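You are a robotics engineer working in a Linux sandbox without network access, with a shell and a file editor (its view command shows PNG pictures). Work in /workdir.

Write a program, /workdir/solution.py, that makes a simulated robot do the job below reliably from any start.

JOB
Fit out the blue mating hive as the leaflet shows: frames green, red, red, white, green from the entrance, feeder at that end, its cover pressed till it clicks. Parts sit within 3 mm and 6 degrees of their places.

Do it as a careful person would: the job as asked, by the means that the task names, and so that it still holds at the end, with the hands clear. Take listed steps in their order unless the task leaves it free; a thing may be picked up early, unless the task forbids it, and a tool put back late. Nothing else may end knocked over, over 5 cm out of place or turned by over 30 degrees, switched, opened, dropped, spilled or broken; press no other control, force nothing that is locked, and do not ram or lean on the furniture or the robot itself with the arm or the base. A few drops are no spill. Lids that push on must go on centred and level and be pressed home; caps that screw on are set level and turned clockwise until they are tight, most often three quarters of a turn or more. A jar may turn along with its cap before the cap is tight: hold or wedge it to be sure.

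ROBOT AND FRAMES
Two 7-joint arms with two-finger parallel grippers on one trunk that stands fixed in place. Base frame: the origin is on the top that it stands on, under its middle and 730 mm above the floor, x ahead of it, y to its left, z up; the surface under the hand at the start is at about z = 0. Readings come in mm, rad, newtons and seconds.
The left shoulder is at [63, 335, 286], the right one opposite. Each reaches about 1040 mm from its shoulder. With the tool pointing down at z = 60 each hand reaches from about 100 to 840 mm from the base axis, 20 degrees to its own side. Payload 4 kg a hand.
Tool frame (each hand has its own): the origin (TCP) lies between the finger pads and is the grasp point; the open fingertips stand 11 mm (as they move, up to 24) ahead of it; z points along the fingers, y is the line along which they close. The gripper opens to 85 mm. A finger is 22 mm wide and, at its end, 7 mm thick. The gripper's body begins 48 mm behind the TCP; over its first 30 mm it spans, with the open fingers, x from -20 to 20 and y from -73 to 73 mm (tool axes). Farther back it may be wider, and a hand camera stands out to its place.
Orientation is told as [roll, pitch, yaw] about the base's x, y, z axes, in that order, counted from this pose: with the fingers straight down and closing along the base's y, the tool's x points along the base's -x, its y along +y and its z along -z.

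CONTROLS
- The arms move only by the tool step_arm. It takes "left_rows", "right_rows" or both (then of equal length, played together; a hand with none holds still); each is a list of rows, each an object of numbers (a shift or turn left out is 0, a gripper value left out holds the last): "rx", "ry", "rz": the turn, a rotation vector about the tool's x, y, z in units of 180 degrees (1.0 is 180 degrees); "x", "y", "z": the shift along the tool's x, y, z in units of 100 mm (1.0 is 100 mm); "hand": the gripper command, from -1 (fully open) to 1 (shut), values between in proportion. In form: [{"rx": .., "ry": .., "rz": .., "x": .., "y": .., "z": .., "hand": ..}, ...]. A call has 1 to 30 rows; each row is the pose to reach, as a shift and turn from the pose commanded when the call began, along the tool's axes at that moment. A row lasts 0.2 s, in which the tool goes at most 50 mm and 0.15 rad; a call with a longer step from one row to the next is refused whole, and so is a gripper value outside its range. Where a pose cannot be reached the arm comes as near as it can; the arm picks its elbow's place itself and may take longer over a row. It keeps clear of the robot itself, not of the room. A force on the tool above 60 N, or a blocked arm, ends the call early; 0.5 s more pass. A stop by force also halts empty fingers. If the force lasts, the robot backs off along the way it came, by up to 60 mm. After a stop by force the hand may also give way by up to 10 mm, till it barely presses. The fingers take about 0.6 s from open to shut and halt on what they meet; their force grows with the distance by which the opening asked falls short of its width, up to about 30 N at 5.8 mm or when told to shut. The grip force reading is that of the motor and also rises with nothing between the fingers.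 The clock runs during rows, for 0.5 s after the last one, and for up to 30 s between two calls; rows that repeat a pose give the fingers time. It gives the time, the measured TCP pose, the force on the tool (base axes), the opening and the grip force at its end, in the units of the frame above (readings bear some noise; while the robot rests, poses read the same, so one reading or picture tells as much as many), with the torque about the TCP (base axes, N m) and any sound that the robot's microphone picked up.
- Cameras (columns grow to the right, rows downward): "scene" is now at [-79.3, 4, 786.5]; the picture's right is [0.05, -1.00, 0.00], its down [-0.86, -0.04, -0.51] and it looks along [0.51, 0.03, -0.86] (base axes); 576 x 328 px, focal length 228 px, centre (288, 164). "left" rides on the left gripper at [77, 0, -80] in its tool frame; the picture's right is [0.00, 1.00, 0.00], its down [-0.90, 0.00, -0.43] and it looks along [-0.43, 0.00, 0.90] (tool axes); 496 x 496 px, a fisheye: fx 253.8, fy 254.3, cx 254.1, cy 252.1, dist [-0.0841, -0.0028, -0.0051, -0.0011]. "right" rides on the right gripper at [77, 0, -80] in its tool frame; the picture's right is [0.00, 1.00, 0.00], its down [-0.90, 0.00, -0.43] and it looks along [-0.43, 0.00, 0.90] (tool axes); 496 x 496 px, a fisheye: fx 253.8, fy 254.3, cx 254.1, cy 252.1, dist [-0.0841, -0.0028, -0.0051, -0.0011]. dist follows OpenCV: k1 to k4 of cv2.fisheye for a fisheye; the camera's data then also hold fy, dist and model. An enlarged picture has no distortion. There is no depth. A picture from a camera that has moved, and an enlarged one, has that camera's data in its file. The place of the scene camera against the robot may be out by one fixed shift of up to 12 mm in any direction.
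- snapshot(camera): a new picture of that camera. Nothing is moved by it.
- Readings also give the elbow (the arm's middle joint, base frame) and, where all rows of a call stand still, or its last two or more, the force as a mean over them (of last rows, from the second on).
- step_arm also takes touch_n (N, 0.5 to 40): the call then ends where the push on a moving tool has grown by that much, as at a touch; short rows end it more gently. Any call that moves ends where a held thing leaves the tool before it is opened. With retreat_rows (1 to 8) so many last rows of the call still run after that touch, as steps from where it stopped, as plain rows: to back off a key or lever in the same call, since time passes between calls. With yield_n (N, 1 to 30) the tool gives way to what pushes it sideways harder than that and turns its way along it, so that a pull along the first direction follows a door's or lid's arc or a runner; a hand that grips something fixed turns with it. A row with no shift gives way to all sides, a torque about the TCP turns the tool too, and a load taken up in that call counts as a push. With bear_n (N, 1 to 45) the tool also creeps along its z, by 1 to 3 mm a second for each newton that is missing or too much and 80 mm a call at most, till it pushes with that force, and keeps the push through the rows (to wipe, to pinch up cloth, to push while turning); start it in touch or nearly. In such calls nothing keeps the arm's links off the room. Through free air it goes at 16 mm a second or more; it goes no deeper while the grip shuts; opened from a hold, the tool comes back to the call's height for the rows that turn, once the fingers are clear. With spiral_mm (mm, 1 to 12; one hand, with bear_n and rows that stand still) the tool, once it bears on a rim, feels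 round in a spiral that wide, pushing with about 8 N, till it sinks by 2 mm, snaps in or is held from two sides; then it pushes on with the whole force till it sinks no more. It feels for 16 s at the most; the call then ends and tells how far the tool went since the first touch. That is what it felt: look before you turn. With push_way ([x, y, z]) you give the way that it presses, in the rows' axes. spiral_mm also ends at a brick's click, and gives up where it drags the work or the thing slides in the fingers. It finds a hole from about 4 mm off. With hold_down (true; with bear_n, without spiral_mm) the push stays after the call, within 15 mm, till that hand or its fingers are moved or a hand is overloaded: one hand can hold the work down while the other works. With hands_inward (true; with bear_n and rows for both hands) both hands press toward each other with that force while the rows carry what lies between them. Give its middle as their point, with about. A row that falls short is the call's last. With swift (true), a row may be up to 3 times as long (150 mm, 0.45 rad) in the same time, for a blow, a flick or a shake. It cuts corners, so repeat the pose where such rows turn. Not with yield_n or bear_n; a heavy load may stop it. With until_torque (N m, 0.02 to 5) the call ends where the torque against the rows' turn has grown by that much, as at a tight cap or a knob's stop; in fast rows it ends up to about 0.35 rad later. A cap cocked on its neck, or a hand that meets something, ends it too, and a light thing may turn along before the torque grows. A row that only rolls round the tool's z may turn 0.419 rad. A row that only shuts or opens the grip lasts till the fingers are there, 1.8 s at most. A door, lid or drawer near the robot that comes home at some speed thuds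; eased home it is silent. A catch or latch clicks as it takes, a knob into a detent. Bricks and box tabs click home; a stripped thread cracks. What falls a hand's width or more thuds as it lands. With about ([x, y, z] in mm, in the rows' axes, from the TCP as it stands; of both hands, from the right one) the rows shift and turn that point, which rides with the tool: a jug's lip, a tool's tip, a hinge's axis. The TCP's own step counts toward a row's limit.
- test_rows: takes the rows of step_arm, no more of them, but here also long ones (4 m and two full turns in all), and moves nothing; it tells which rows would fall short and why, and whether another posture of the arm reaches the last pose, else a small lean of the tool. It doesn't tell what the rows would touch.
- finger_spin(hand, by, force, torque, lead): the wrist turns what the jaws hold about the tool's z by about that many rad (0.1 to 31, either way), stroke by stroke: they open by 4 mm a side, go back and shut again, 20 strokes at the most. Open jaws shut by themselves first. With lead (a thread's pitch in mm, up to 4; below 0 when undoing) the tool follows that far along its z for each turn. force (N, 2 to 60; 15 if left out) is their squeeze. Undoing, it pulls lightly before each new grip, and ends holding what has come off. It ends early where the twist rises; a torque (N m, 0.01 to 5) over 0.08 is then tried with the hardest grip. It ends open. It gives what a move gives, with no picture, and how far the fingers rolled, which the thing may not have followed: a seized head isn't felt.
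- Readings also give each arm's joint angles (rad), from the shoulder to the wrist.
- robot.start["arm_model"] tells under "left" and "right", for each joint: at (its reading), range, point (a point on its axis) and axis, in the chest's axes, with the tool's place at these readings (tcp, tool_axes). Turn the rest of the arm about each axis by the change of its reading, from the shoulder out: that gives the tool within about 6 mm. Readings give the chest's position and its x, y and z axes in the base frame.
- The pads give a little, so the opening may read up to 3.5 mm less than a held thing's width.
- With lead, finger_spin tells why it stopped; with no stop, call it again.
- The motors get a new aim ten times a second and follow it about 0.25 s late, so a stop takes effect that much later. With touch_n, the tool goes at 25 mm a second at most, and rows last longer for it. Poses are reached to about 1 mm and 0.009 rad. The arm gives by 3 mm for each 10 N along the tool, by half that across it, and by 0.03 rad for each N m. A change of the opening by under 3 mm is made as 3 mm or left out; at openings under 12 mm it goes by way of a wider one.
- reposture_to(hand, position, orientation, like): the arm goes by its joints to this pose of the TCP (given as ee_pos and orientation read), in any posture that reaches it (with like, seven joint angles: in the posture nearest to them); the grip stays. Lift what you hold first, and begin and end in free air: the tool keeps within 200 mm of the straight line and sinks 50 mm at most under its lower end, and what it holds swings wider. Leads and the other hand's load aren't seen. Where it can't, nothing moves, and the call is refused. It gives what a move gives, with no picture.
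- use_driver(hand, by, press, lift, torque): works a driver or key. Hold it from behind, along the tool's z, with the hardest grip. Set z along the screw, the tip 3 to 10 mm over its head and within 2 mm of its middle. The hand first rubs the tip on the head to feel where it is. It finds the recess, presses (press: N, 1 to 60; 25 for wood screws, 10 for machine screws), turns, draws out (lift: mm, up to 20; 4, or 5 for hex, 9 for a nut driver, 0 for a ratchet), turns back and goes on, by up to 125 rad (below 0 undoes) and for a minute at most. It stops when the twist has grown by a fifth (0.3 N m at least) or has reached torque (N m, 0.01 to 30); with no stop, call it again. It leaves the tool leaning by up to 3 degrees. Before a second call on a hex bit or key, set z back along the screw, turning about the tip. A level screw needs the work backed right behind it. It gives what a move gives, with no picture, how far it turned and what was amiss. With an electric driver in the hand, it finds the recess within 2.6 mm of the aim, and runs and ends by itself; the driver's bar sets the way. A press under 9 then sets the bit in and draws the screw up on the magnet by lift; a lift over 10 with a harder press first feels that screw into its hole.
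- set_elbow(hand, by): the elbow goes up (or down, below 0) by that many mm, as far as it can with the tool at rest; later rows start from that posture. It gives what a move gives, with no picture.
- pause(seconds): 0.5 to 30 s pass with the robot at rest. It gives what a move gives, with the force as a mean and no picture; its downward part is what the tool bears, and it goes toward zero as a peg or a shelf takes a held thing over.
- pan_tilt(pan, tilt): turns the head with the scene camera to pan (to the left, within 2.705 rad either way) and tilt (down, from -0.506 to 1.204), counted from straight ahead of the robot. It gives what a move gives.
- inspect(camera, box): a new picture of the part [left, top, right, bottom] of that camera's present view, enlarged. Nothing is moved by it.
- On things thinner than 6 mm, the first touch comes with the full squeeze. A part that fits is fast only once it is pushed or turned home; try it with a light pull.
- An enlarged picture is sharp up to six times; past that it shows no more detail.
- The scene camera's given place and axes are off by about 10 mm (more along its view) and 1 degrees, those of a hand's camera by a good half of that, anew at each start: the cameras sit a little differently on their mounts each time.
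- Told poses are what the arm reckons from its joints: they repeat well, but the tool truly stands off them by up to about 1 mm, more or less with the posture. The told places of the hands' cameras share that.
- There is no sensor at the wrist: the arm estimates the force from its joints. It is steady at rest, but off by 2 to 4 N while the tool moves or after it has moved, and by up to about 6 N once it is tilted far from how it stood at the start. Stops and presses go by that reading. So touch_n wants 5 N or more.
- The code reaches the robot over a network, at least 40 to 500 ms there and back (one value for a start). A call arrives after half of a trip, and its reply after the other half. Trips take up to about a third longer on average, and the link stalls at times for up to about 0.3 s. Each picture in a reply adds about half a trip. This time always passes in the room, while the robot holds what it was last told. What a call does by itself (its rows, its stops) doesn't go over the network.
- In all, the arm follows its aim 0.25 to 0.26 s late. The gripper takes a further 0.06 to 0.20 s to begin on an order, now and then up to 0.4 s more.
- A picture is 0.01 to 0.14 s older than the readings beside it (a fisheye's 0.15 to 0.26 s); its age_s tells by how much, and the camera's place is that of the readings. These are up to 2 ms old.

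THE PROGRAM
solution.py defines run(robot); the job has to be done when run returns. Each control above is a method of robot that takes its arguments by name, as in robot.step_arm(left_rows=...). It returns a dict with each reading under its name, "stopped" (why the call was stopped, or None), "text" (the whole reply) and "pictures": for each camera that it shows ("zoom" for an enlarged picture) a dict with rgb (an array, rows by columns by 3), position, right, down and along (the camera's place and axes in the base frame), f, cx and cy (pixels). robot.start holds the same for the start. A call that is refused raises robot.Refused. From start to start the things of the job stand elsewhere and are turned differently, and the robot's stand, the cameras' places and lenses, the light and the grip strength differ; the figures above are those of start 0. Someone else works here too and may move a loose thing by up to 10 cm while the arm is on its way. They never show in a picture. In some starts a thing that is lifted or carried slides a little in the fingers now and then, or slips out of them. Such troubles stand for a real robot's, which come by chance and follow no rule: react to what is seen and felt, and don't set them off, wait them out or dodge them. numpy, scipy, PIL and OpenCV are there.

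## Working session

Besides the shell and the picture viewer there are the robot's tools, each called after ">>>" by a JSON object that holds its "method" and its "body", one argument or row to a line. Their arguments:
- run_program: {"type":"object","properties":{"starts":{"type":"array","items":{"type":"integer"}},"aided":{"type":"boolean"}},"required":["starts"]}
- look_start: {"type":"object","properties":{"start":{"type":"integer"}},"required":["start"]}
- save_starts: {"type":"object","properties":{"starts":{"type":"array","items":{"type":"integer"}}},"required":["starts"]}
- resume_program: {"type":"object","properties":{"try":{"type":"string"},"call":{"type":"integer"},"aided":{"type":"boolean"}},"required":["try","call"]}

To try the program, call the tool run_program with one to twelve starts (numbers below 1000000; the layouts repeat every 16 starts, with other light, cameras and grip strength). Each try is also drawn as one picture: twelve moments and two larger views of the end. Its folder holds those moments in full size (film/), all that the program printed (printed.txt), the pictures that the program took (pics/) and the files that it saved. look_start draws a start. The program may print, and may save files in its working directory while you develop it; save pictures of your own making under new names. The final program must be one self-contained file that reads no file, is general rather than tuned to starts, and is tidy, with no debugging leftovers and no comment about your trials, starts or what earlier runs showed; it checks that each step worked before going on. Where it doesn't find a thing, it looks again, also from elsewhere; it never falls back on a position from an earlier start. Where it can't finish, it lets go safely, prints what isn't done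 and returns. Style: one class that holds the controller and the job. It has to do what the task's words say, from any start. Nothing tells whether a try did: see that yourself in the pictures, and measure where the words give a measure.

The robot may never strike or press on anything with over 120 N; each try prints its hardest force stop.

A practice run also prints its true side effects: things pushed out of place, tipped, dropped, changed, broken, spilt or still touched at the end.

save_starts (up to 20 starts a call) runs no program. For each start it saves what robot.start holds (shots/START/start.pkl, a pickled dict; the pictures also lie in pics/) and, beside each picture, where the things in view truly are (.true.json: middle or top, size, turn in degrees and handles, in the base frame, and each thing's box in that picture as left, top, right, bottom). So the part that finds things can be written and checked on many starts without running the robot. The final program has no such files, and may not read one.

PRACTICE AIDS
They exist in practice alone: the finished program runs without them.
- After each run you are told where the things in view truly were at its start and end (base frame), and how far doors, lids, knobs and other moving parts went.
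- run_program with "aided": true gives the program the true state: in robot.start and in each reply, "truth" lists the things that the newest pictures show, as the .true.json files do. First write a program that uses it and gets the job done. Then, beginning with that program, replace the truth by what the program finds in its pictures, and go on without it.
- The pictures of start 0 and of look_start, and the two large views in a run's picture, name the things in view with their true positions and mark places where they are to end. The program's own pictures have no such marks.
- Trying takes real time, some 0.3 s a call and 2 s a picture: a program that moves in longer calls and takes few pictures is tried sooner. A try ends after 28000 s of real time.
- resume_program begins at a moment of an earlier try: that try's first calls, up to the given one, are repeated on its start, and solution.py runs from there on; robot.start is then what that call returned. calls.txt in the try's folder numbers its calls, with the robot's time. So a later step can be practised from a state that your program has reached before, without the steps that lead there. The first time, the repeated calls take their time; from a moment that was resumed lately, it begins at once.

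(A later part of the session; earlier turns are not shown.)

View /tmp/v.png

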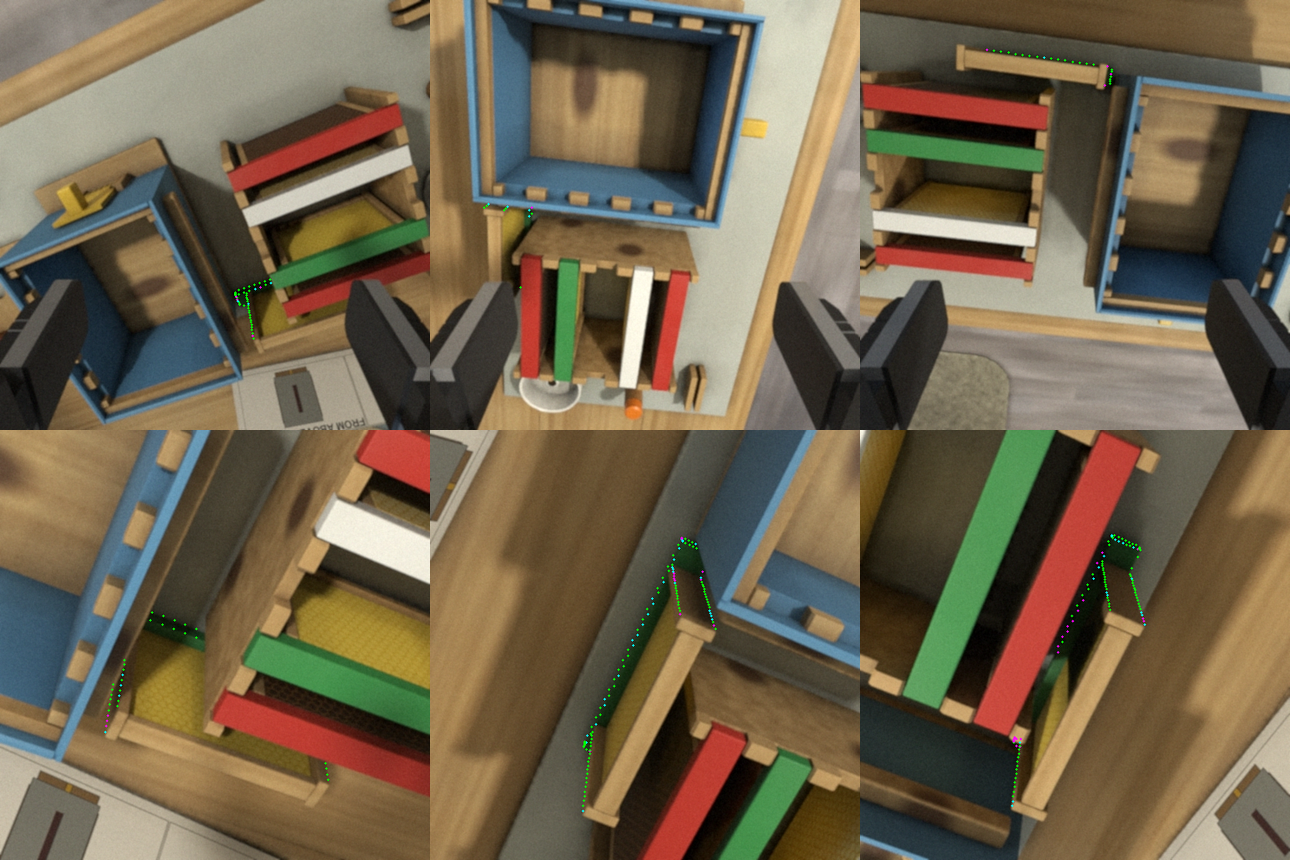

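```bash
cd /workdir && ls && wc -l src/*.py && cat src/a_head.py
```

```text
build.sh
dev
pics
runs
shots
solution.py
src
src_v12
src_v16
src_v26
start0
tools_show.py
  349 src/a_head.py
  308 src/b_sight.py
  880 src/c_robot.py
   98 src/z_dev.py
 1635 total
"""Fits out the mating hive: gate, frames, crown board, queen cage, feeder, bee guard, cover, roof.

Things are spotted by the colour and outline of their tops, and then measured by fitting their
edges to pictures from the hand cameras, which are first calibrated on the hive. One hand carries
a part while the other watches, so the part is lined up by sight before it is lowered by touch.

Lengths are in mm and angles in degrees. A pose is a 4 x 4 matrix. A thing's own frame has its
origin under its middle and z up; the hive's y points to its entrance.
"""
from itertools import combinations, cycle, islice, product
from types import SimpleNamespace as Record

import cv2
import numpy as np
from scipy.ndimage import gaussian_filter, map_coordinates
from scipy.spatial import ConvexHull
from scipy.spatial.transform import Rotation

X, Y, Z = EYE = np.eye(3)


# Poses

def shift(x=0.0, y=0.0, z=0.0):
    pose = np.eye(4)
    pose[:3, 3] = x, y, z
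    return pose


def turn(x=0.0, y=0.0, z=0.0):
    pose = np.eye(4)
    pose[:3, :3] = Rotation.from_rotvec([x, y, z], degrees=True).as_matrix()
    return pose


def twist(step):
    return shift(*step[:3]) @ turn(*step[3:])


def inverse(pose):
    return np.linalg.inv(pose)


def between(start, end):
    """The shift and turn that lead from one pose to another, in the axes of the first."""
    way = inverse(start) @ end
    return np.r_[way[:3, 3], Rotation.from_matrix(way[:3, :3]).as_rotvec(degrees=True)]


def blend(start, end, share):
    return start @ twist(between(start, end) * share)


def apply(pose, points):
    return np.asarray(points, float) @ pose[:3, :3].T + pose[:3, 3]


def place(pose):
    return pose[:3, 3].copy()


def bearing(vector):
    return np.degrees(np.arctan2(vector[1], vector[0]))


def length(vectors):
    return np.linalg.norm(vectors, axis=-1)


def unit(vectors):
    return vectors / (length(vectors)[..., None] + 1e-12)


# Shapes: points on edges, to be sought in pictures, and solids, which hide what is behind them.
# An edge point has a direction, the normals of its two faces, a radius of rounding, a flag that
# tells if it shows between two visible faces, and weights on log RGB by which its thing stands out.

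BLUE, WOOD, RED, GREEN = (-1, 0, 1), (1, 0, -1), (1, -1, 0), (-0.5, 1, -0.5)
YELLOW, ORANGE, WHITE, PLAIN = (0, 1, -1), (1, -0.5, -0.5), (0, 0, 1), (0, 0, 0)
TOP, FOOT, POSTS = "x-+ x++ y-+ y++ ", "x-- x+- y-- y+- ", "z-- z-+ z+- z++ "


def shape(*pieces, edges=None, boxes=(), tubes=()):
    return Record(
        edges=np.vstack([np.empty((0, 17)) if edges is None else edges] + [p.edges for p in pieces]),
        boxes=list(boxes) + [box for p in pieces for box in p.boxes],
        tubes=list(tubes) + [tube for p in pieces for tube in p.tubes])


def edge(points, direction, face, other_face, colour, rounding=0.0, crease=True):
    columns = points, direction, face, other_face, [rounding], [crease], colour
    return shape(edges=np.hstack(
        [np.broadcast_to(column, (len(points), np.shape(column)[-1])) for column in columns]))


def block(x, y, z, colour=PLAIN, edges="", rounding=0.0, crease=True):
    """A box. The edge 'x+-' runs along x, on the high side in y and the low side in z."""
    low, high = np.sort([x, y, z], axis=1).T.astype(float)
    pieces = []
    for name in edges.split():
        axis = "xyz".index(name[0])
        faces = np.delete(EYE, axis, 0) * [[1 if sign == "+" else -1] for sign in name[1:]]
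        size = high - low - 2 * rounding
        count = int(np.clip(size[axis] / 4, 7, 20))
        along = np.outer((np.arange(count) + 0.5) / count - 0.5, EYE[axis])
        points = (low + high) / 2 + size * (faces.sum(0) / 2 + along)
        pieces.append(edge(points, EYE[axis], *faces, colour, rounding, crease))
    inset = 0.05 + 0.3 * rounding
    return shape(*pieces, boxes=[(low + inset, high - inset)])


def circle(radius, z, colour=PLAIN, face=(1, 0), other_face=(0, 1), y=0.0, crease=True):
    """A round edge; the normals of its faces are given as (outward, upward)."""
    angles = np.linspace(0, 2 * np.pi, int(np.clip(2 * radius, 24, 64)), endpoint=False)
    out = np.stack([np.cos(angles), np.sin(angles), 0 * angles], 1)
    faces = [unit(out * outward + Z * upward) for outward, upward in (face, other_face)]
    return edge(out * radius + (0, y, z), np.cross(Z, out), *faces, colour, crease=crease)


def cylinder(radius, foot, top, colour=PLAIN, bevel=0.0, bore=0.0):
    axis = np.outer(np.linspace(foot + 1, top - bevel - 1, int(np.clip((top - foot) / 3, 1, 10))), Z)
    pieces = [edge(axis, Z, a * X, b * Y, colour, radius, False) for a in (-1, 1) for b in (-1, 1)]
    pieces.append(circle(radius, foot, colour, other_face=(0, -1)))
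    if bevel:
        pieces.append(circle(radius, top - bevel, colour, other_face=(1, 1), crease=False))
    pieces.append(circle(radius - bevel, top, colour, face=(1, bevel and 1)))
    if bore:
        pieces.append(circle(bore, top, colour, face=(-1, 0)))
    return shape(*pieces, tubes=[(radius, bore, foot, top - bevel / 2)])


def hive_shape():
    pieces = [block((-77, 77), (-99.5, 130.4), (0, 10), WOOD, "x++ y-+ y++", 1.5, False)]
    for side, out, inward in ((-1, "-", "+"), (1, "+", "-")):
        posts = f"y{out}+ z{out}- z{out}+"
        pieces += [
            block((side * 73, side * 77), (-99.5, 99.5), (10, 133), BLUE, posts, crease=False),
            block((-77, 77), (side * 95.5, side * 99.5), (10, 133), BLUE, f"x{out}+", crease=False),
            block((side * 76, side * 89), (-91, 91), (94, 104), WOOD, f"y{out}+ y{out}-", 1.5, False),
            block((side * 25.5, side * 33), (99.5, 108.2), (10, 50), WOOD,
                  f"y{out}+ x++ z{out}+ z{out}-", 1),
            block((side * 18.8, side * 25.5), (104.7, 108.2), (10, 50), WOOD,
                  f"y{inward}+ x++ z{inward}+ z{inward}-", 1)]
    return shape(*pieces)


def frame_shape(colour):
    return shape(block((-72, 72), (-9, 9), (90, 100), colour, TOP + FOOT + POSTS, 1),
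                 block((52, 58), (-9, 9), (0, 90), PLAIN, "z+- z++", 0.5),
                 block((-58, -52), (-9, 9), (0, 90), PLAIN, "z-- z-+", 0.5),
                 block((-52, 52), (-7, 7), (0, 90)))


def finger_lead(opening):
    """How far the fingertips stand ahead of the TCP."""
    return np.sqrt(57.2 ** 2 - (opening / 2 - 5.7) ** 2) - 32.8


def gripper_shape(opening):
    tip, pad = finger_lead(opening), opening / 2
    pieces = [block((-21, 21), (-70, 70), (-80, -55))]
    for side in (-1, 1):
        pieces += [block((-11, 11), (side * pad, side * (pad + 7.5)), (tip - 38, tip)),
                   block((-11.5, 11.5), (side * (pad + 3), side * (pad + 15)), (-55, tip - 13)),
                   block((-17, 17), (side * min(pad, 15), side * (pad / 2 + 51)), (-55, tip - 44))]
    return shape(*pieces, tubes=[(46, 0, -300, -72)])


def hand_shape(opening):
    """The gripper with its camera and the wrist."""
    camera = block((-66, 100), (-19, 19), (-118, -78))
    return shape(gripper_shape(opening), camera, tubes=[(85, 0, -200, -165)])


def grown(form, margin):
    return shape(boxes=[(low - margin, high + margin) for low, high in form.boxes], tubes=form.tubes)


def outline(form, eye):
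    """The edge points of a shape as seen from the eye, which is given in the shape's frame."""
    middle, direction, face, other_face, rounding, crease, colour = np.split(
        form.edges, [3, 6, 9, 12, 13, 14], axis=1)
    sight = unit(eye - middle)
    facing = ((face * sight).sum(1) > 0).astype(int) + ((other_face * sight).sum(1) > 0)
    ridge = unit(face + other_face)
    side = unit(np.cross(direction, sight))
    side *= np.where((side * ridge).sum(1) < 0, -1, 1)[:, None]
    normal = np.where(facing[:, None] == 2, ridge, side)
    shows = (facing == 1) | ((facing == 2) & (crease[:, 0] > 0))
    points = middle + normal * rounding
    return points[shows], direction[shows], normal[shows], (colour * (facing[:, None] == 1))[shows]


def hidden(solids, points, eye):
    """Which points are hidden from the eye by any of the shapes, each given with its pose."""
    result = np.zeros(len(points), bool)
    for form, pose in solids:
        start = apply(inverse(pose), points)
        way = apply(inverse(pose), eye) - start
        way = np.where(abs(way) < 1e-9, 1e-9, way)
        for low, high in form.boxes:
            ends = (low - start) / way, (high - start) / way
            result |= np.maximum(np.minimum(*ends).max(1), 0) < np.minimum(np.maximum(*ends).min(1), 1)
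        for radius, bore, foot, top in form.tubes:
            ends = [(z - start[:, 2]) / way[:, 2] for z in (foot + 0.3, top - 0.3)]
            enter, leave = np.maximum(np.minimum(*ends), 0), np.minimum(np.maximum(*ends), 1)
            nearest = -(start * way)[:, :2].sum(1) / (way * way)[:, :2].sum(1)
            inner, first, last = (length((start + way * share[:, None])[:, :2])
                                  for share in (np.clip(nearest, enter, leave), enter, leave))
            result |= (enter < leave) & (inner < radius - 0.3) & (np.maximum(first, last) > bore + 0.1)
    return result


def skin(form, spacing=5.0):
    """Points all over a shape's solids."""
    def ticks(low, high):
        return np.linspace(low, high, int((high - low) / spacing) + 2)

    points = [circle(radius, z).edges[:, :3] for radius, _, foot, top in form.tubes for z in ticks(foot, top)]
    for low, high in form.boxes:
        grid = np.stack(np.meshgrid(*map(ticks, low, high)), -1).reshape(-1, 3)
        points.append(grid[((grid == low) | (grid == high)).any(1)])
    return np.vstack(points)


def inside(solids, points, margin=0.5):
    """Which points lie in any of the shapes, each given with its pose, or within a margin of them."""
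    result = np.zeros(len(points), bool)
    for form, pose in solids:
        x, y, z = apply(inverse(pose), points).T.copy()
        for low, high in form.boxes:
            centre, half = (low + high) / 2, (high - low) / 2 + margin
            result |= (abs(x - centre[0]) < half[0]) & (abs(y - centre[1]) < half[1]) & (abs(z - centre[2]) < half[2])
        for radius, bore, foot, top in form.tubes:
            out = np.hypot(x, y)
            result |= (out > bore - margin) & (out < radius + margin) & (z > foot - margin) & (z < top + margin)
    return result


# The kit

def mark(colour, height, size, corner=0.0, wall=np.inf, y=0.0):
    """The top face by which a thing is spotted: a rounded rectangle, or a ring along its border."""
    return Record(colour=colour, centre=(0, y, height), size=size, corner=corner, wall=wall)


def pinch(width, at, leans, room=7.0):
    """A way to grip a part. at: a pose between the pads, with y across them and z toward the hand.
    leans: of the hand about that y. room: for each finger as it comes in."""
    return Record(width=width, at=at, leans=leans, room=room)


def fan(widest, step=15):
    return tuple(range(-widest, widest + 1, step))


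def part(name, form, top_mark, *pinches, **more):
    """pinches: the first is the one to fit it with; the others serve to pick it up when it has fallen.
    rest, sunk: height of its foot where it is stored, and how much of it the holder there hides.
    twins: turns about z that leave it the same.
    sway: how readily a picture is believed that shows it tilted. focus: the reach of a picture of it.
    near: height over its seat at which it is about to engage. short: at which the way down may end.
    standoff: how far it keeps from its seat along y till then."""
    usual = dict(rest=0, sunk=-1, holder=shape(), twins=(0,), sway=8, focus=80, short=2.0, standoff=0)
    return Record(name=name, shape=form, mark=top_mark, pinches=pinches, **{**usual, **more})


def frame(name, colour, key):
    rack = shape(*(block((side * 59, side * 69), (-28, 28), (-7, 100)) for side in (-1, 1)))
    return part(f"{name} frame", frame_shape(key), mark(colour, 100, (144, 18)),
                pinch(18, shift(z=97), fan(40, 10), room=3.5),
                pinch(10, shift(71, 0, 95) @ turn(x=90), fan(180, 30)),
                rest=7, sunk=89, holder=rack, twins=(0, 180), near=23, short=5.5, focus=125)


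BOARD_THICKNESS = 12.0
ROUND = tuple(range(0, 360, 30))
CROSSWISE = turn(z=-90)
HANDLE_BROWN = (110, 45, 32)
HIVE = part("hive", hive_shape(), mark((50, 100, 140), 133, (154, 199), wall=5), focus=150)
HIVE_BULK = block((-77, 77), (-99.5, 99.5), (0, 133))
GATE = part("entrance gate",
            shape(block((-25, 25), (0, 4), (0, 90), YELLOW, TOP + FOOT + POSTS),
                  block((-16, 16), (-0.1, 4.1), (1, 11), PLAIN, "x-+ x++ " + POSTS),
                  block((-7, 7), (1, 29), (70, 88), YELLOW, "x++ x+- y-+ y++ y-- y+- z-+ z++", 1.5)),
            mark((215, 170, 35), 88, (14, 29), y=14.5),
            pinch(14, shift(0, 29.3, 79) @ CROSSWISE, (0, 8, 13, 16, 18, -10, -20, -30, -40, -50)),
            *(pinch(50, shift(0, y, z) @ CROSSWISE @ turn(y=lean), fan(60), room)
              for room in (7, 3.5) for z in (38, 14, 60, 80) for y, lean in ((2, 120), (6.5, -120))),
            *(pinch(width, shift(0, 21, 79) @ turn(x=-90) @ turn(z=yaw), fan(60), 4)
              for width, yaw in ((14, 90), (18, 0))),
            *(pinch(4, shift(side * 17, 2, z) @ turn(y=side * 90), fan(45), 5) for side in (-1, 1) for z in (20, 50)),
            sunk=45, holder=block((-30, 30), (-7, 11), (0, 45)), near=45, short=7.0, standoff=8, focus=100)
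GREEN_FRAME = frame("green", (70, 150, 70), GREEN)
RED_FRAME = frame("red", (210, 60, 50), RED)
WHITE_FRAME = frame("white", (240, 240, 235), WHITE)
CROWN = part("crown board",
             shape(block((-72, 72), (-94.5, 94.5), (0, 7), WOOD, TOP + FOOT),
                   circle(12.8, 7, face=(-1, 0), y=47), circle(7.6, 7, face=(-1, 0), y=-52.5),
                   block((-45, 45), (-20, -8), (7, 25), RED, TOP + POSTS, 1.5)),
             mark(HANDLE_BROWN, 25, (90, 12), y=-14),
             pinch(12, shift(0, -14, 16), fan(40, 10)),
             *(pinch(7, turn(z=yaw) @ shift(0, half - 12, 3.5) @ turn(x=-90), fan(30))
               for yaw, half in ((0, 94.5), (90, 72), (180, 94.5), (270, 72))),
             near=12, focus=135)
CAGE = part("queen cage", shape(cylinder(11, 50, 64, ORANGE, bevel=2), cylinder(6.5, 0, 50, ORANGE)),
            mark((235, 120, 45), 64, (22, 22), 11),
            pinch(22, shift(z=57.7) @ CROSSWISE, fan(12, 6)),
            *(pinch(13, shift(z=z), range(60, 181, 15), room) for room in (7, 4) for z in (22, 8, 36)),
            pinch(22, shift(z=57), range(45, 121, 15), 4),
            pinch(64, shift(7, 0, 32) @ turn(y=90) @ turn(z=90), fan(45), 5),
            rest=3, sunk=49.5, holder=shape(tubes=[(11, 7, -3, 47)]), twins=ROUND, sway=1, near=55)
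FEEDER = part("feeder",
              shape(cylinder(40, 6, 37, bore=37), circle(6, 26), shape(tubes=[(9, 0, 0, 25), (40, 0, 6, 9)])),
              mark((235, 232, 225), 37, (80, 80), 40, wall=3),
              pinch(18, shift(z=17) @ CROSSWISE, fan(12, 6)),
              rest=4, twins=ROUND, near=11, focus=95)
GUARD = part("bee guard",
             shape(cylinder(14, 0, 25, BLUE, bevel=1), circle(11, 0, face=(-1, 0), other_face=(0, -1))),
             mark((130, 180, 205), 25, (28, 28), 14),
             pinch(28, shift(z=12) @ CROSSWISE, fan(12, 6)),
             pinch(28, shift(z=8), range(75, 181, 15)),
             twins=ROUND, sway=0.2, near=22, focus=70)
COVER = part("feeder cover", shape(cylinder(41, 3, 6, GREEN), cylinder(12, 6, 19, bevel=2)),
             mark((70, 150, 70), 6, (82, 82), 41),
             pinch(24, shift(z=13.5) @ CROSSWISE, (0,)), twins=ROUND, near=9, short=3.5)
ROOF = part("roof",
            shape(block((-86, 86), (-108.5, 108.5), (82, 83), PLAIN, TOP),
                  block((-85, 85), (-107.5, 107.5), (0, 82), PLAIN, FOOT + POSTS),
                  block((-10, 10), (-60, 60), (83, 104), RED, TOP + POSTS, 2)),
            mark(HANDLE_BROWN, 104, (20, 120)),
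            pinch(20, shift(z=91.5) @ CROSSWISE, fan(20, 10)), twins=(0, 180), near=30, focus=170)

# The leaflet's steps: a part, the thing that takes it, and its seat in that thing's frame.
STEPS = [
    (GATE, HIVE, shift(0, 100.1, 10)),
    (GREEN_FRAME, HIVE, shift(0, 70, 25)),
    (RED_FRAME, HIVE, shift(0, 35, 25)),
    (RED_FRAME, HIVE, shift(0, 0, 25)),
    (WHITE_FRAME, HIVE, shift(0, -35, 25)),
    (GREEN_FRAME, HIVE, shift(0, -70, 25)),
    (CROWN, HIVE, shift(0, 0, 126)),
    (CAGE, CROWN, shift(0, -52.5, -43)),
    (FEEDER, CROWN, shift(0, 47, 1)),
    (GUARD, FEEDER, shift(0, 0, 9)),
    (COVER, FEEDER, shift(0, 0, 35)),
    (ROOF, HIVE, shift(0, 0, 108)),
]
```

```bash
cd /workdir && cat src/b_sight.py
```

```text
# Pictures

MOUNT_SLANT = 25.5
MOUNT = shift(77, 0, -80) @ turn(y=-MOUNT_SLANT) @ turn(z=90)
CELL, VOXEL = 1.5, 2.5


def camera_pose(shot):
    axes = np.stack([shot["right"], shot["down"], shot["along"]], 1)
    pose = shift(*shot["position"])
    pose[:3, :3] = Rotation.from_matrix(axes).as_matrix()
    return pose


def project(picture, camera, points):
    local = apply(inverse(camera), points)
    depth = np.maximum(local[..., 2:], 1.0)
    return local[..., :2] / depth * picture.f + picture.centre, depth[..., 0]


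def sample(image, pixels, border=cv2.BORDER_REPLICATE):
    return cv2.remap(image, (pixels - 0.5).astype(np.float32), None, cv2.INTER_CUBIC, borderMode=border)


def likeness(rgb, colour):
    """How much each pixel looks like a colour, from 0 to 1, whatever its shade."""
    logs, wanted = np.log(rgb.astype(np.float32) + 8), np.log(np.float32(colour) + 8)
    hue, wanted_hue = logs[..., ::2] - logs[..., 1:2], wanted[::2] - wanted[1]
    result = np.exp(-(length(hue - wanted_hue) / (0.3 + 0.25 * length(wanted_hue))) ** 2)
    if min(colour) > 200:
        result *= np.minimum(np.exp(3 * (logs[..., 1] - np.percentile(logs[..., 1], 99))), 1)
    return result.astype(np.float32)


def stencil(top, yaw):
    """Weights that compare a top face with a band around it."""
    band = np.clip(min(top.size) / 3, 5, 8)
    count = int((length(np.array(top.size)) / 2 + band) / CELL) + 1
    x, y = np.meshgrid(*[CELL * np.arange(-count, count + 1)] * 2)
    corner = abs(apply(turn(z=-yaw), np.dstack([x, y, 0 * x]))[..., :2]) - np.divide(top.size, 2) + top.corner
    distance = length(np.maximum(corner, 0)) + np.minimum(corner.max(-1), 0) - top.corner
    inside, around = (distance < 0) & (distance > -top.wall), (distance > 1) & (distance < band)
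    return (inside / inside.sum() - around / around.sum()).astype(np.float32)


def spot(picture, top, floor, screens, count=6):
    """Where a top face stands out best in a picture, as (score, pose of its thing), best first."""
    camera = picture.pose @ picture.mount.pose
    offsets = np.arange(-picture.radius * 1.3, picture.radius * 1.3, CELL)
    x, y = np.meshgrid(offsets, offsets)
    grid = np.dstack([x + picture.point[0], y + picture.point[1], 0 * x + floor + top.centre[2]])
    plan = sample(likeness(picture.rgb, top.colour), project(picture, camera, grid)[0], cv2.BORDER_CONSTANT)
    plan[hidden(screens, grid.reshape(-1, 3), place(camera)).reshape(plan.shape)] = 0
    yaws = [0] if top.corner else np.arange(0, 180, 5 if max(top.size) > 50 else 15)
    scores = np.array([cv2.filter2D(plan, -1, stencil(top, yaw), borderType=cv2.BORDER_CONSTANT)
                       for yaw in yaws])
    best, found = scores.max(0), []
    for _ in range(count):
        cell = np.unravel_index(best.argmax(), best.shape)
        yaw = yaws[scores[:, cell[0], cell[1]].argmax()]
        found.append((best[cell], shift(*grid[cell]) @ turn(z=yaw)))
        best[length(grid - grid[cell]) < min(28, 0.6 * max(top.size))] = -1
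    return [(score, pose) for score, pose in found if score > 0.05]


def probes_of(kind, depth=1.5):
    """Points so deep inside those edges of a part that have the colour of its top."""
    edges = kind.shape.edges
    edges = edges[(edges[:, 14:] == edges[edges[:, 2].argmax(), 14:]).all(1)]
    edges = edges[np.random.default_rng(0).permutation(len(edges))[:60]]
    return edges[:, :3] + unit(edges[:, 6:9] + edges[:, 9:12]) * (edges[:, 12:13] - depth)


def colour_field(pictures, colour, grid, known):
    """How well the pictures agree that each voxel has a colour. Known bodies of that colour count little."""
    looks = []
    for picture in pictures:
        camera, weights = picture.pose @ picture.mount.pose, np.ones(picture.rgb.shape[:2], np.float32)
        for thing in known:
            if likeness(np.array([[thing.part.mark.colour]]), colour).item() > 0.2:
                border = project(picture, camera, apply(world(thing), probes_of(thing.part, -3)))[0]
                cv2.fillConvexPoly(weights, cv2.convexHull(border.astype(np.int32)), 0.25)
        pixels = project(picture, camera, grid.reshape(len(grid), -1, 3))[0]
        look = sample(weights * likeness(picture.rgb, colour), pixels, cv2.BORDER_CONSTANT)
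        looks.append(look.reshape(grid.shape[:3]))
    return gaussian_filter(sum(one * other for one, other in combinations(looks, 2)), 0.7)


def resting_turns(kind):
    """An attitude for each large face of a part's hull, with that face underneath."""
    hull = ConvexHull(skin(kind.shape, 50))
    corners, normals = hull.points[hull.simplices], hull.equations[:, :3]
    areas = length(np.cross(corners[:, 1] - corners[:, 0], corners[:, 2] - corners[:, 0]))
    if kind.twins == ROUND:
        normals = np.outer(length(normals[:, :2]), X) + normals * Z
    faces, owners = np.unique(normals.round(1), axis=0, return_inverse=True)
    return [Rotation.align_vectors([-Z], [unit(face)])[0]
            for face in faces[np.bincount(owners.ravel(), areas) > 0.03 * areas.sum()]]


def attitudes(pictures, kind, point, known, solids, levels):
    """Poses near a point in which a part's outline best fits what has its colour: some turned any way,
    the best of them rolled about their length, and some for each way it can lie at one of the levels."""
    corner = np.array([point[0] - 180, point[1] - 180, -5])
    grid = corner + VOXEL * np.moveaxis(np.indices((144, 144, 104)), 0, -1)
    field = colour_field(pictures, kind.mark.colour, grid, known)
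    contrast = field - gaussian_filter(field, 4)
    voxels = np.argwhere(contrast > 0.01)
    voxels = voxels[~inside(solids, corner + VOXEL * voxels, 6)]
    odds = contrast[tuple(voxels.T)].astype(float) ** 4
    random, centre = np.random.default_rng(0), probes_of(kind).mean(0)
    probes, fringe = probes_of(kind, 3) - centre, probes_of(kind, -5) - centre
    telling = slice(2 if kind.twins == ROUND else 1, 3)

    def scores(turns, places):
        points = np.vstack([probes, fringe]) @ turns.as_matrix().transpose(0, 2, 1) + places[:, None]
        within, around = np.split(map_coordinates(field, ((points - corner) / VOXEL).T, order=1), 2)
        return (within - 0.8 * around).mean(0)

    def search(turns, count, height=None):
        places = corner + VOXEL * random.choice(voxels, len(turns), p=odds / odds.sum())
        places -= turns.apply(random.choice(probes, len(turns)))
        freedom = np.ones((2, 1, 3))
        if height is not None:
            places[:, 2], freedom[:, 0] = height, (Z, X + Y)
        best, poses = scores(turns, places), []
        for stride in np.geomspace(10, 0.7, 60):
            nudges = stride * freedom * random.normal(size=(2, len(turns), 3)) * random.random((len(turns), 1))
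            new_turns = Rotation.from_rotvec(nudges[0] / length(probes).max()) * turns
            better = scores(new_turns, places + nudges[1])
            gains = (better > best)[:, None]
            best = np.maximum(best, better)
            keep = np.argsort(-best)[:max(int(0.93 * len(best)), 20 * count)]
            turns = Rotation.from_quat(np.where(gains, new_turns.as_quat(), turns.as_quat())[keep])
            places, best = (places + gains * nudges[1])[keep], best[keep]
        for rotation, at in zip(turns.as_matrix(), places):
            pose = shift(*at - rotation @ centre)
            pose[:3, :3] = rotation
            if len(poses) < count and all(length(apply(other, centre) - at) > 10
                                          or length((other - pose)[:3, telling].T).max() > 0.2 for other in poses):
                poses.append(pose)
        return poses

    if not odds.any():
        return []
    found = search(Rotation.from_quat(random.normal(size=(8000, 4))), 40)
    longest = np.linalg.svd(probes - probes.mean(0))[2][0]
    found += [pose @ shift(*centre) @ turn(*longest * roll) @ shift(*-centre)
              for pose, roll in product(found[:2], range(10, 360, 10))]
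    for lying, level in product(resting_turns(kind), levels):
        height = level - lying.apply(skin(kind.shape, 50) - centre)[:, 2].min()
        found += search(Rotation.from_rotvec(np.outer(random.uniform(0, 2 * np.pi, 1000), Z)) * lying, 3, height)
    return found


def tint(pictures, thing, screens):
    """How much a body has its part's colour, from 0 to 1, where the pictures show it."""
    points, looks = apply(world(thing), probes_of(thing.part)), []
    for picture in pictures:
        camera = picture.pose @ picture.mount.pose
        shows = ~hidden(picture.grippers + screens, points, place(camera))
        pixels = project(picture, camera, points[None])[0]
        looks += list(sample(likeness(picture.rgb, thing.part.mark.colour), pixels, cv2.BORDER_CONSTANT)[0, shows])
    return np.percentile(looks + [0], 70)


def edge_offsets(picture, pixels, normals, colours, roam, reach):
    """How many pixels along its normal each point lies off the edge in the picture (nan for none).
    All points together may lie up to roam pixels off, and each one up to reach pixels more."""
    span = int(roam + reach + 4)
    steps = np.arange(-2 * span, 2 * span + 1) / 2
    line = pixels[:, None] + steps[:, None] * normals[:, None]
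    tangents = (normals[:, ::-1] * (-1, 1))[:, None]
    profile = sum(sample(picture.tone, line + aside * tangents) for aside in (-1.5, 0, 1.5)) / 3
    slope = length(np.roll(profile, -1, 1) - np.roll(profile, 1, 1))
    before, after = np.roll(slope, 1, 1), np.roll(slope, -1, 1)
    keyed = (2 * np.log(np.maximum(profile, 1)) * colours[:, None]).sum(2)
    contrast = np.roll(keyed, 4, 1) - np.roll(keyed, -4, 1)
    merit = np.minimum(slope, 1.2) * ((slope >= before) & (slope > after) & (slope > picture.grain))
    merit *= np.where(colours.any(1)[:, None], np.clip((contrast - 0.06) / 0.15, 0, 1), 1)
    merit[:, abs(steps) > span - 3] = 0
    expected = np.zeros((len(pixels), 1))
    if roam:
        shifts = np.dstack(np.meshgrid(*[np.linspace(-roam, roam, 41)] * 2)).reshape(-1, 2)
        shifts = shifts[length(shifts) <= roam]
        wide = cv2.blur(cv2.dilate(merit.astype(np.float32), np.ones((1, 5 + 2 * int(roam / 20)))), (7, 1))
        votes = np.take_along_axis(wide, np.rint(2 * (normals @ shifts.T + span)).astype(int), 1).sum(0)
        expected = normals @ shifts[[(votes * (1 - 0.1 * length(shifts) / roam)).argmax()]].T
    miss = abs(steps - expected) / reach
    score = merit * np.exp(-miss ** 2) * (miss <= 1)
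    pick = np.arange(len(score)), score.argmax(1)
    curve = np.minimum(before - 2 * slope + after, -1e-6)[pick]
    return np.where(score[pick] > 0.02, steps[pick[1]] + (before - after)[pick] / curve / 4, np.nan)


# Bodies: things with a pose, which may be told in the frame of a parent. A fit moves a body about
# its pivot, along and round the pivot's axes, by about its freedom in each.

TUMBLED = 20, 20, 20, 20, 20, 20
LEVEL = 30, 30, 15, 0.02, 0.02, 10
UPRIGHT = 30, 30, 5, 0.05, 0.05, 15
STANDING = 30, 30, 0.5, 0.03, 0.03, 10
UNMOVED = 3, 3, 3, 0.2, 0.2, 0.2
SEATED = 0.3, 0.3, 0.1, 0.05, 0.05, 0.2
ARM_ERROR = 0.4, 0.4, 0.4, 0.08, 0.08, 0.08
MOUNT_ERROR = 6, 6, 6, 0.7, 0.7, 0.7


def telling_freedom(kind, freedom):
    """Leaves out the turn of a round part about its axis, which no picture tells."""
    return (*freedom[:5], 0.01 if kind.twins == ROUND else freedom[5])


def body(kind, pose, freedom, parent=None, sunk=-1):
    return Record(part=kind, pose=pose, freedom=telling_freedom(kind, freedom), parent=parent,
                  pivot=shift(*kind.mark.centre), sunk=sunk, support=0.0, evidence=0)


def world(thing):
    return thing.pose if thing.parent is None else thing.parent.pose @ thing.pose


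def middle(thing):
    return apply(world(thing), thing.part.mark.centre)


def foot_height(thing):
    return apply(world(thing), thing.part.shape.edges[:, :3])[:, 2].min()


def solids_of(things):
    return [(thing.part.shape, world(thing)) for thing in things]


def visible_edges(picture, camera, thing, solids):
    """A body's edge points that a picture shows: places, pixels, normals in the picture, depths,
    colours, and the normals of the planes through the camera and the edges."""
    pose, eye = world(thing), place(camera)
    points, directions, normals, colours = outline(thing.part.shape, apply(inverse(pose), eye))
    shows = points[:, 2] > thing.sunk
    points, directions, normals = apply(pose, points), directions @ pose[:3, :3].T, normals @ pose[:3, :3].T
    pixels, depths = project(picture, camera, points)
    shows &= (pixels > 6).all(1) & (pixels < np.array(picture.rgb.shape[1::-1]) - 6).all(1)
    shows[shows] = ~hidden(solids, (points + 0.15 * normals)[shows], eye)
    planes = np.cross(directions, points - eye)
    planes *= np.where((planes * normals).sum(1) < 0, -1, 1)[:, None]
    across = planes @ camera[:3, :2]
    planes /= length(across)[:, None] + 1e-12
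    return [values[shows] for values in (points, pixels, unit(across), depths, colours, planes)]


def lever(pivot, points, planes):
    """How far points move along the planes' normals for each mm and degree of a step at the pivot."""
    axes = pivot[:3, :3]
    return np.hstack([planes @ axes, np.radians(np.cross(points - place(pivot), planes) @ axes)])


def fit(pictures, groups, screens=(), roam=10.0, mounts=()):
    """Moves bodies till their edges lie on those in the pictures, and notes the share that do as
    their support. Each group is first sought as a whole, up to roam mm off. Screens are solids that
    hide things. The camera mounts that are named are fitted too."""
    things = [thing for group in groups for thing in group]
    slacks = [Record(pose=np.eye(4), pivot=np.eye(4), freedom=ARM_ERROR) for _ in pictures]
    unknowns = things + slacks + list(mounts)
    slots = {id(unknown): slice(6 * i, 6 * i + 6) for i, unknown in enumerate(unknowns)}
    stiffness = np.concatenate([unknown.freedom for unknown in unknowns]).astype(float) ** -2
    moved = np.zeros(len(stiffness))
    for share, reach in ((1, 8), (0.4, 6), (0, 4), (0, 3), (0, 2), (0, 2)):
        equations, tally = [np.zeros((0, len(moved) + 2))], {id(thing): np.zeros(2) for thing in things}
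        for picture, slack in zip(pictures, slacks):
            camera = picture.pose @ picture.mount.pose @ slack.pose
            solids = picture.grippers + solids_of(things) + list(screens)
            for group in groups:
                seen = [visible_edges(picture, camera, thing, solids) for thing in group]
                owners = np.repeat(np.arange(len(group)), [len(edges[0]) for edges in seen])
                if not len(owners):
                    continue
                points, pixels, normals, depths, colours, planes = map(np.concatenate, zip(*seen))
                scale = picture.f / depths
                offsets = edge_offsets(picture, pixels, normals, colours,
                                       min(share * roam * np.median(scale), 90), reach)
                rows = np.zeros((len(points), len(moved)))
                for index, thing in enumerate(group):
                    own = owners == index
                    tally[id(thing)] += (abs(offsets[own]) < 0.9 + 0.2 * scale[own]).sum(), own.sum()
                    for mover in (thing, thing.parent):
                        if id(mover) in slots:
                            rows[own, slots[id(mover)]] = lever(world(mover) @ mover.pivot, points[own], planes[own])
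                for mover in (slack, picture.mount):
                    if id(mover) in slots:
                        rows[:, slots[id(mover)]] = -lever(camera, points, planes)
                noise = np.hypot(0.3, 0.15 * scale) * np.sqrt(np.bincount(owners)[owners] / 12 + 1)
                equations.append(np.c_[rows * scale[:, None], offsets, noise][np.isfinite(offsets)])
        equations = np.vstack(equations)
        rows, offsets, noise = equations[:, :-2], equations[:, -2], equations[:, -1]
        weights = noise ** -2
        for softness in np.geomspace(4 * reach, 0.25 * reach, 10):
            step = np.linalg.solve(rows.T @ (rows * weights[:, None]) + np.diag(stiffness),
                                   rows.T @ (weights * offsets) - stiffness * moved)
            weights = noise ** -2 / (1 + ((offsets - rows @ step) / softness) ** 2)
        moved += step
        for unknown in unknowns:
            unknown.pose = unknown.pose @ unknown.pivot @ twist(step[slots[id(unknown)]]) @ inverse(unknown.pivot)
    for thing in things:
        hits, shown = tally[id(thing)]
        thing.support, thing.evidence = hits / max(shown, 20), 2 * hits - shown
```

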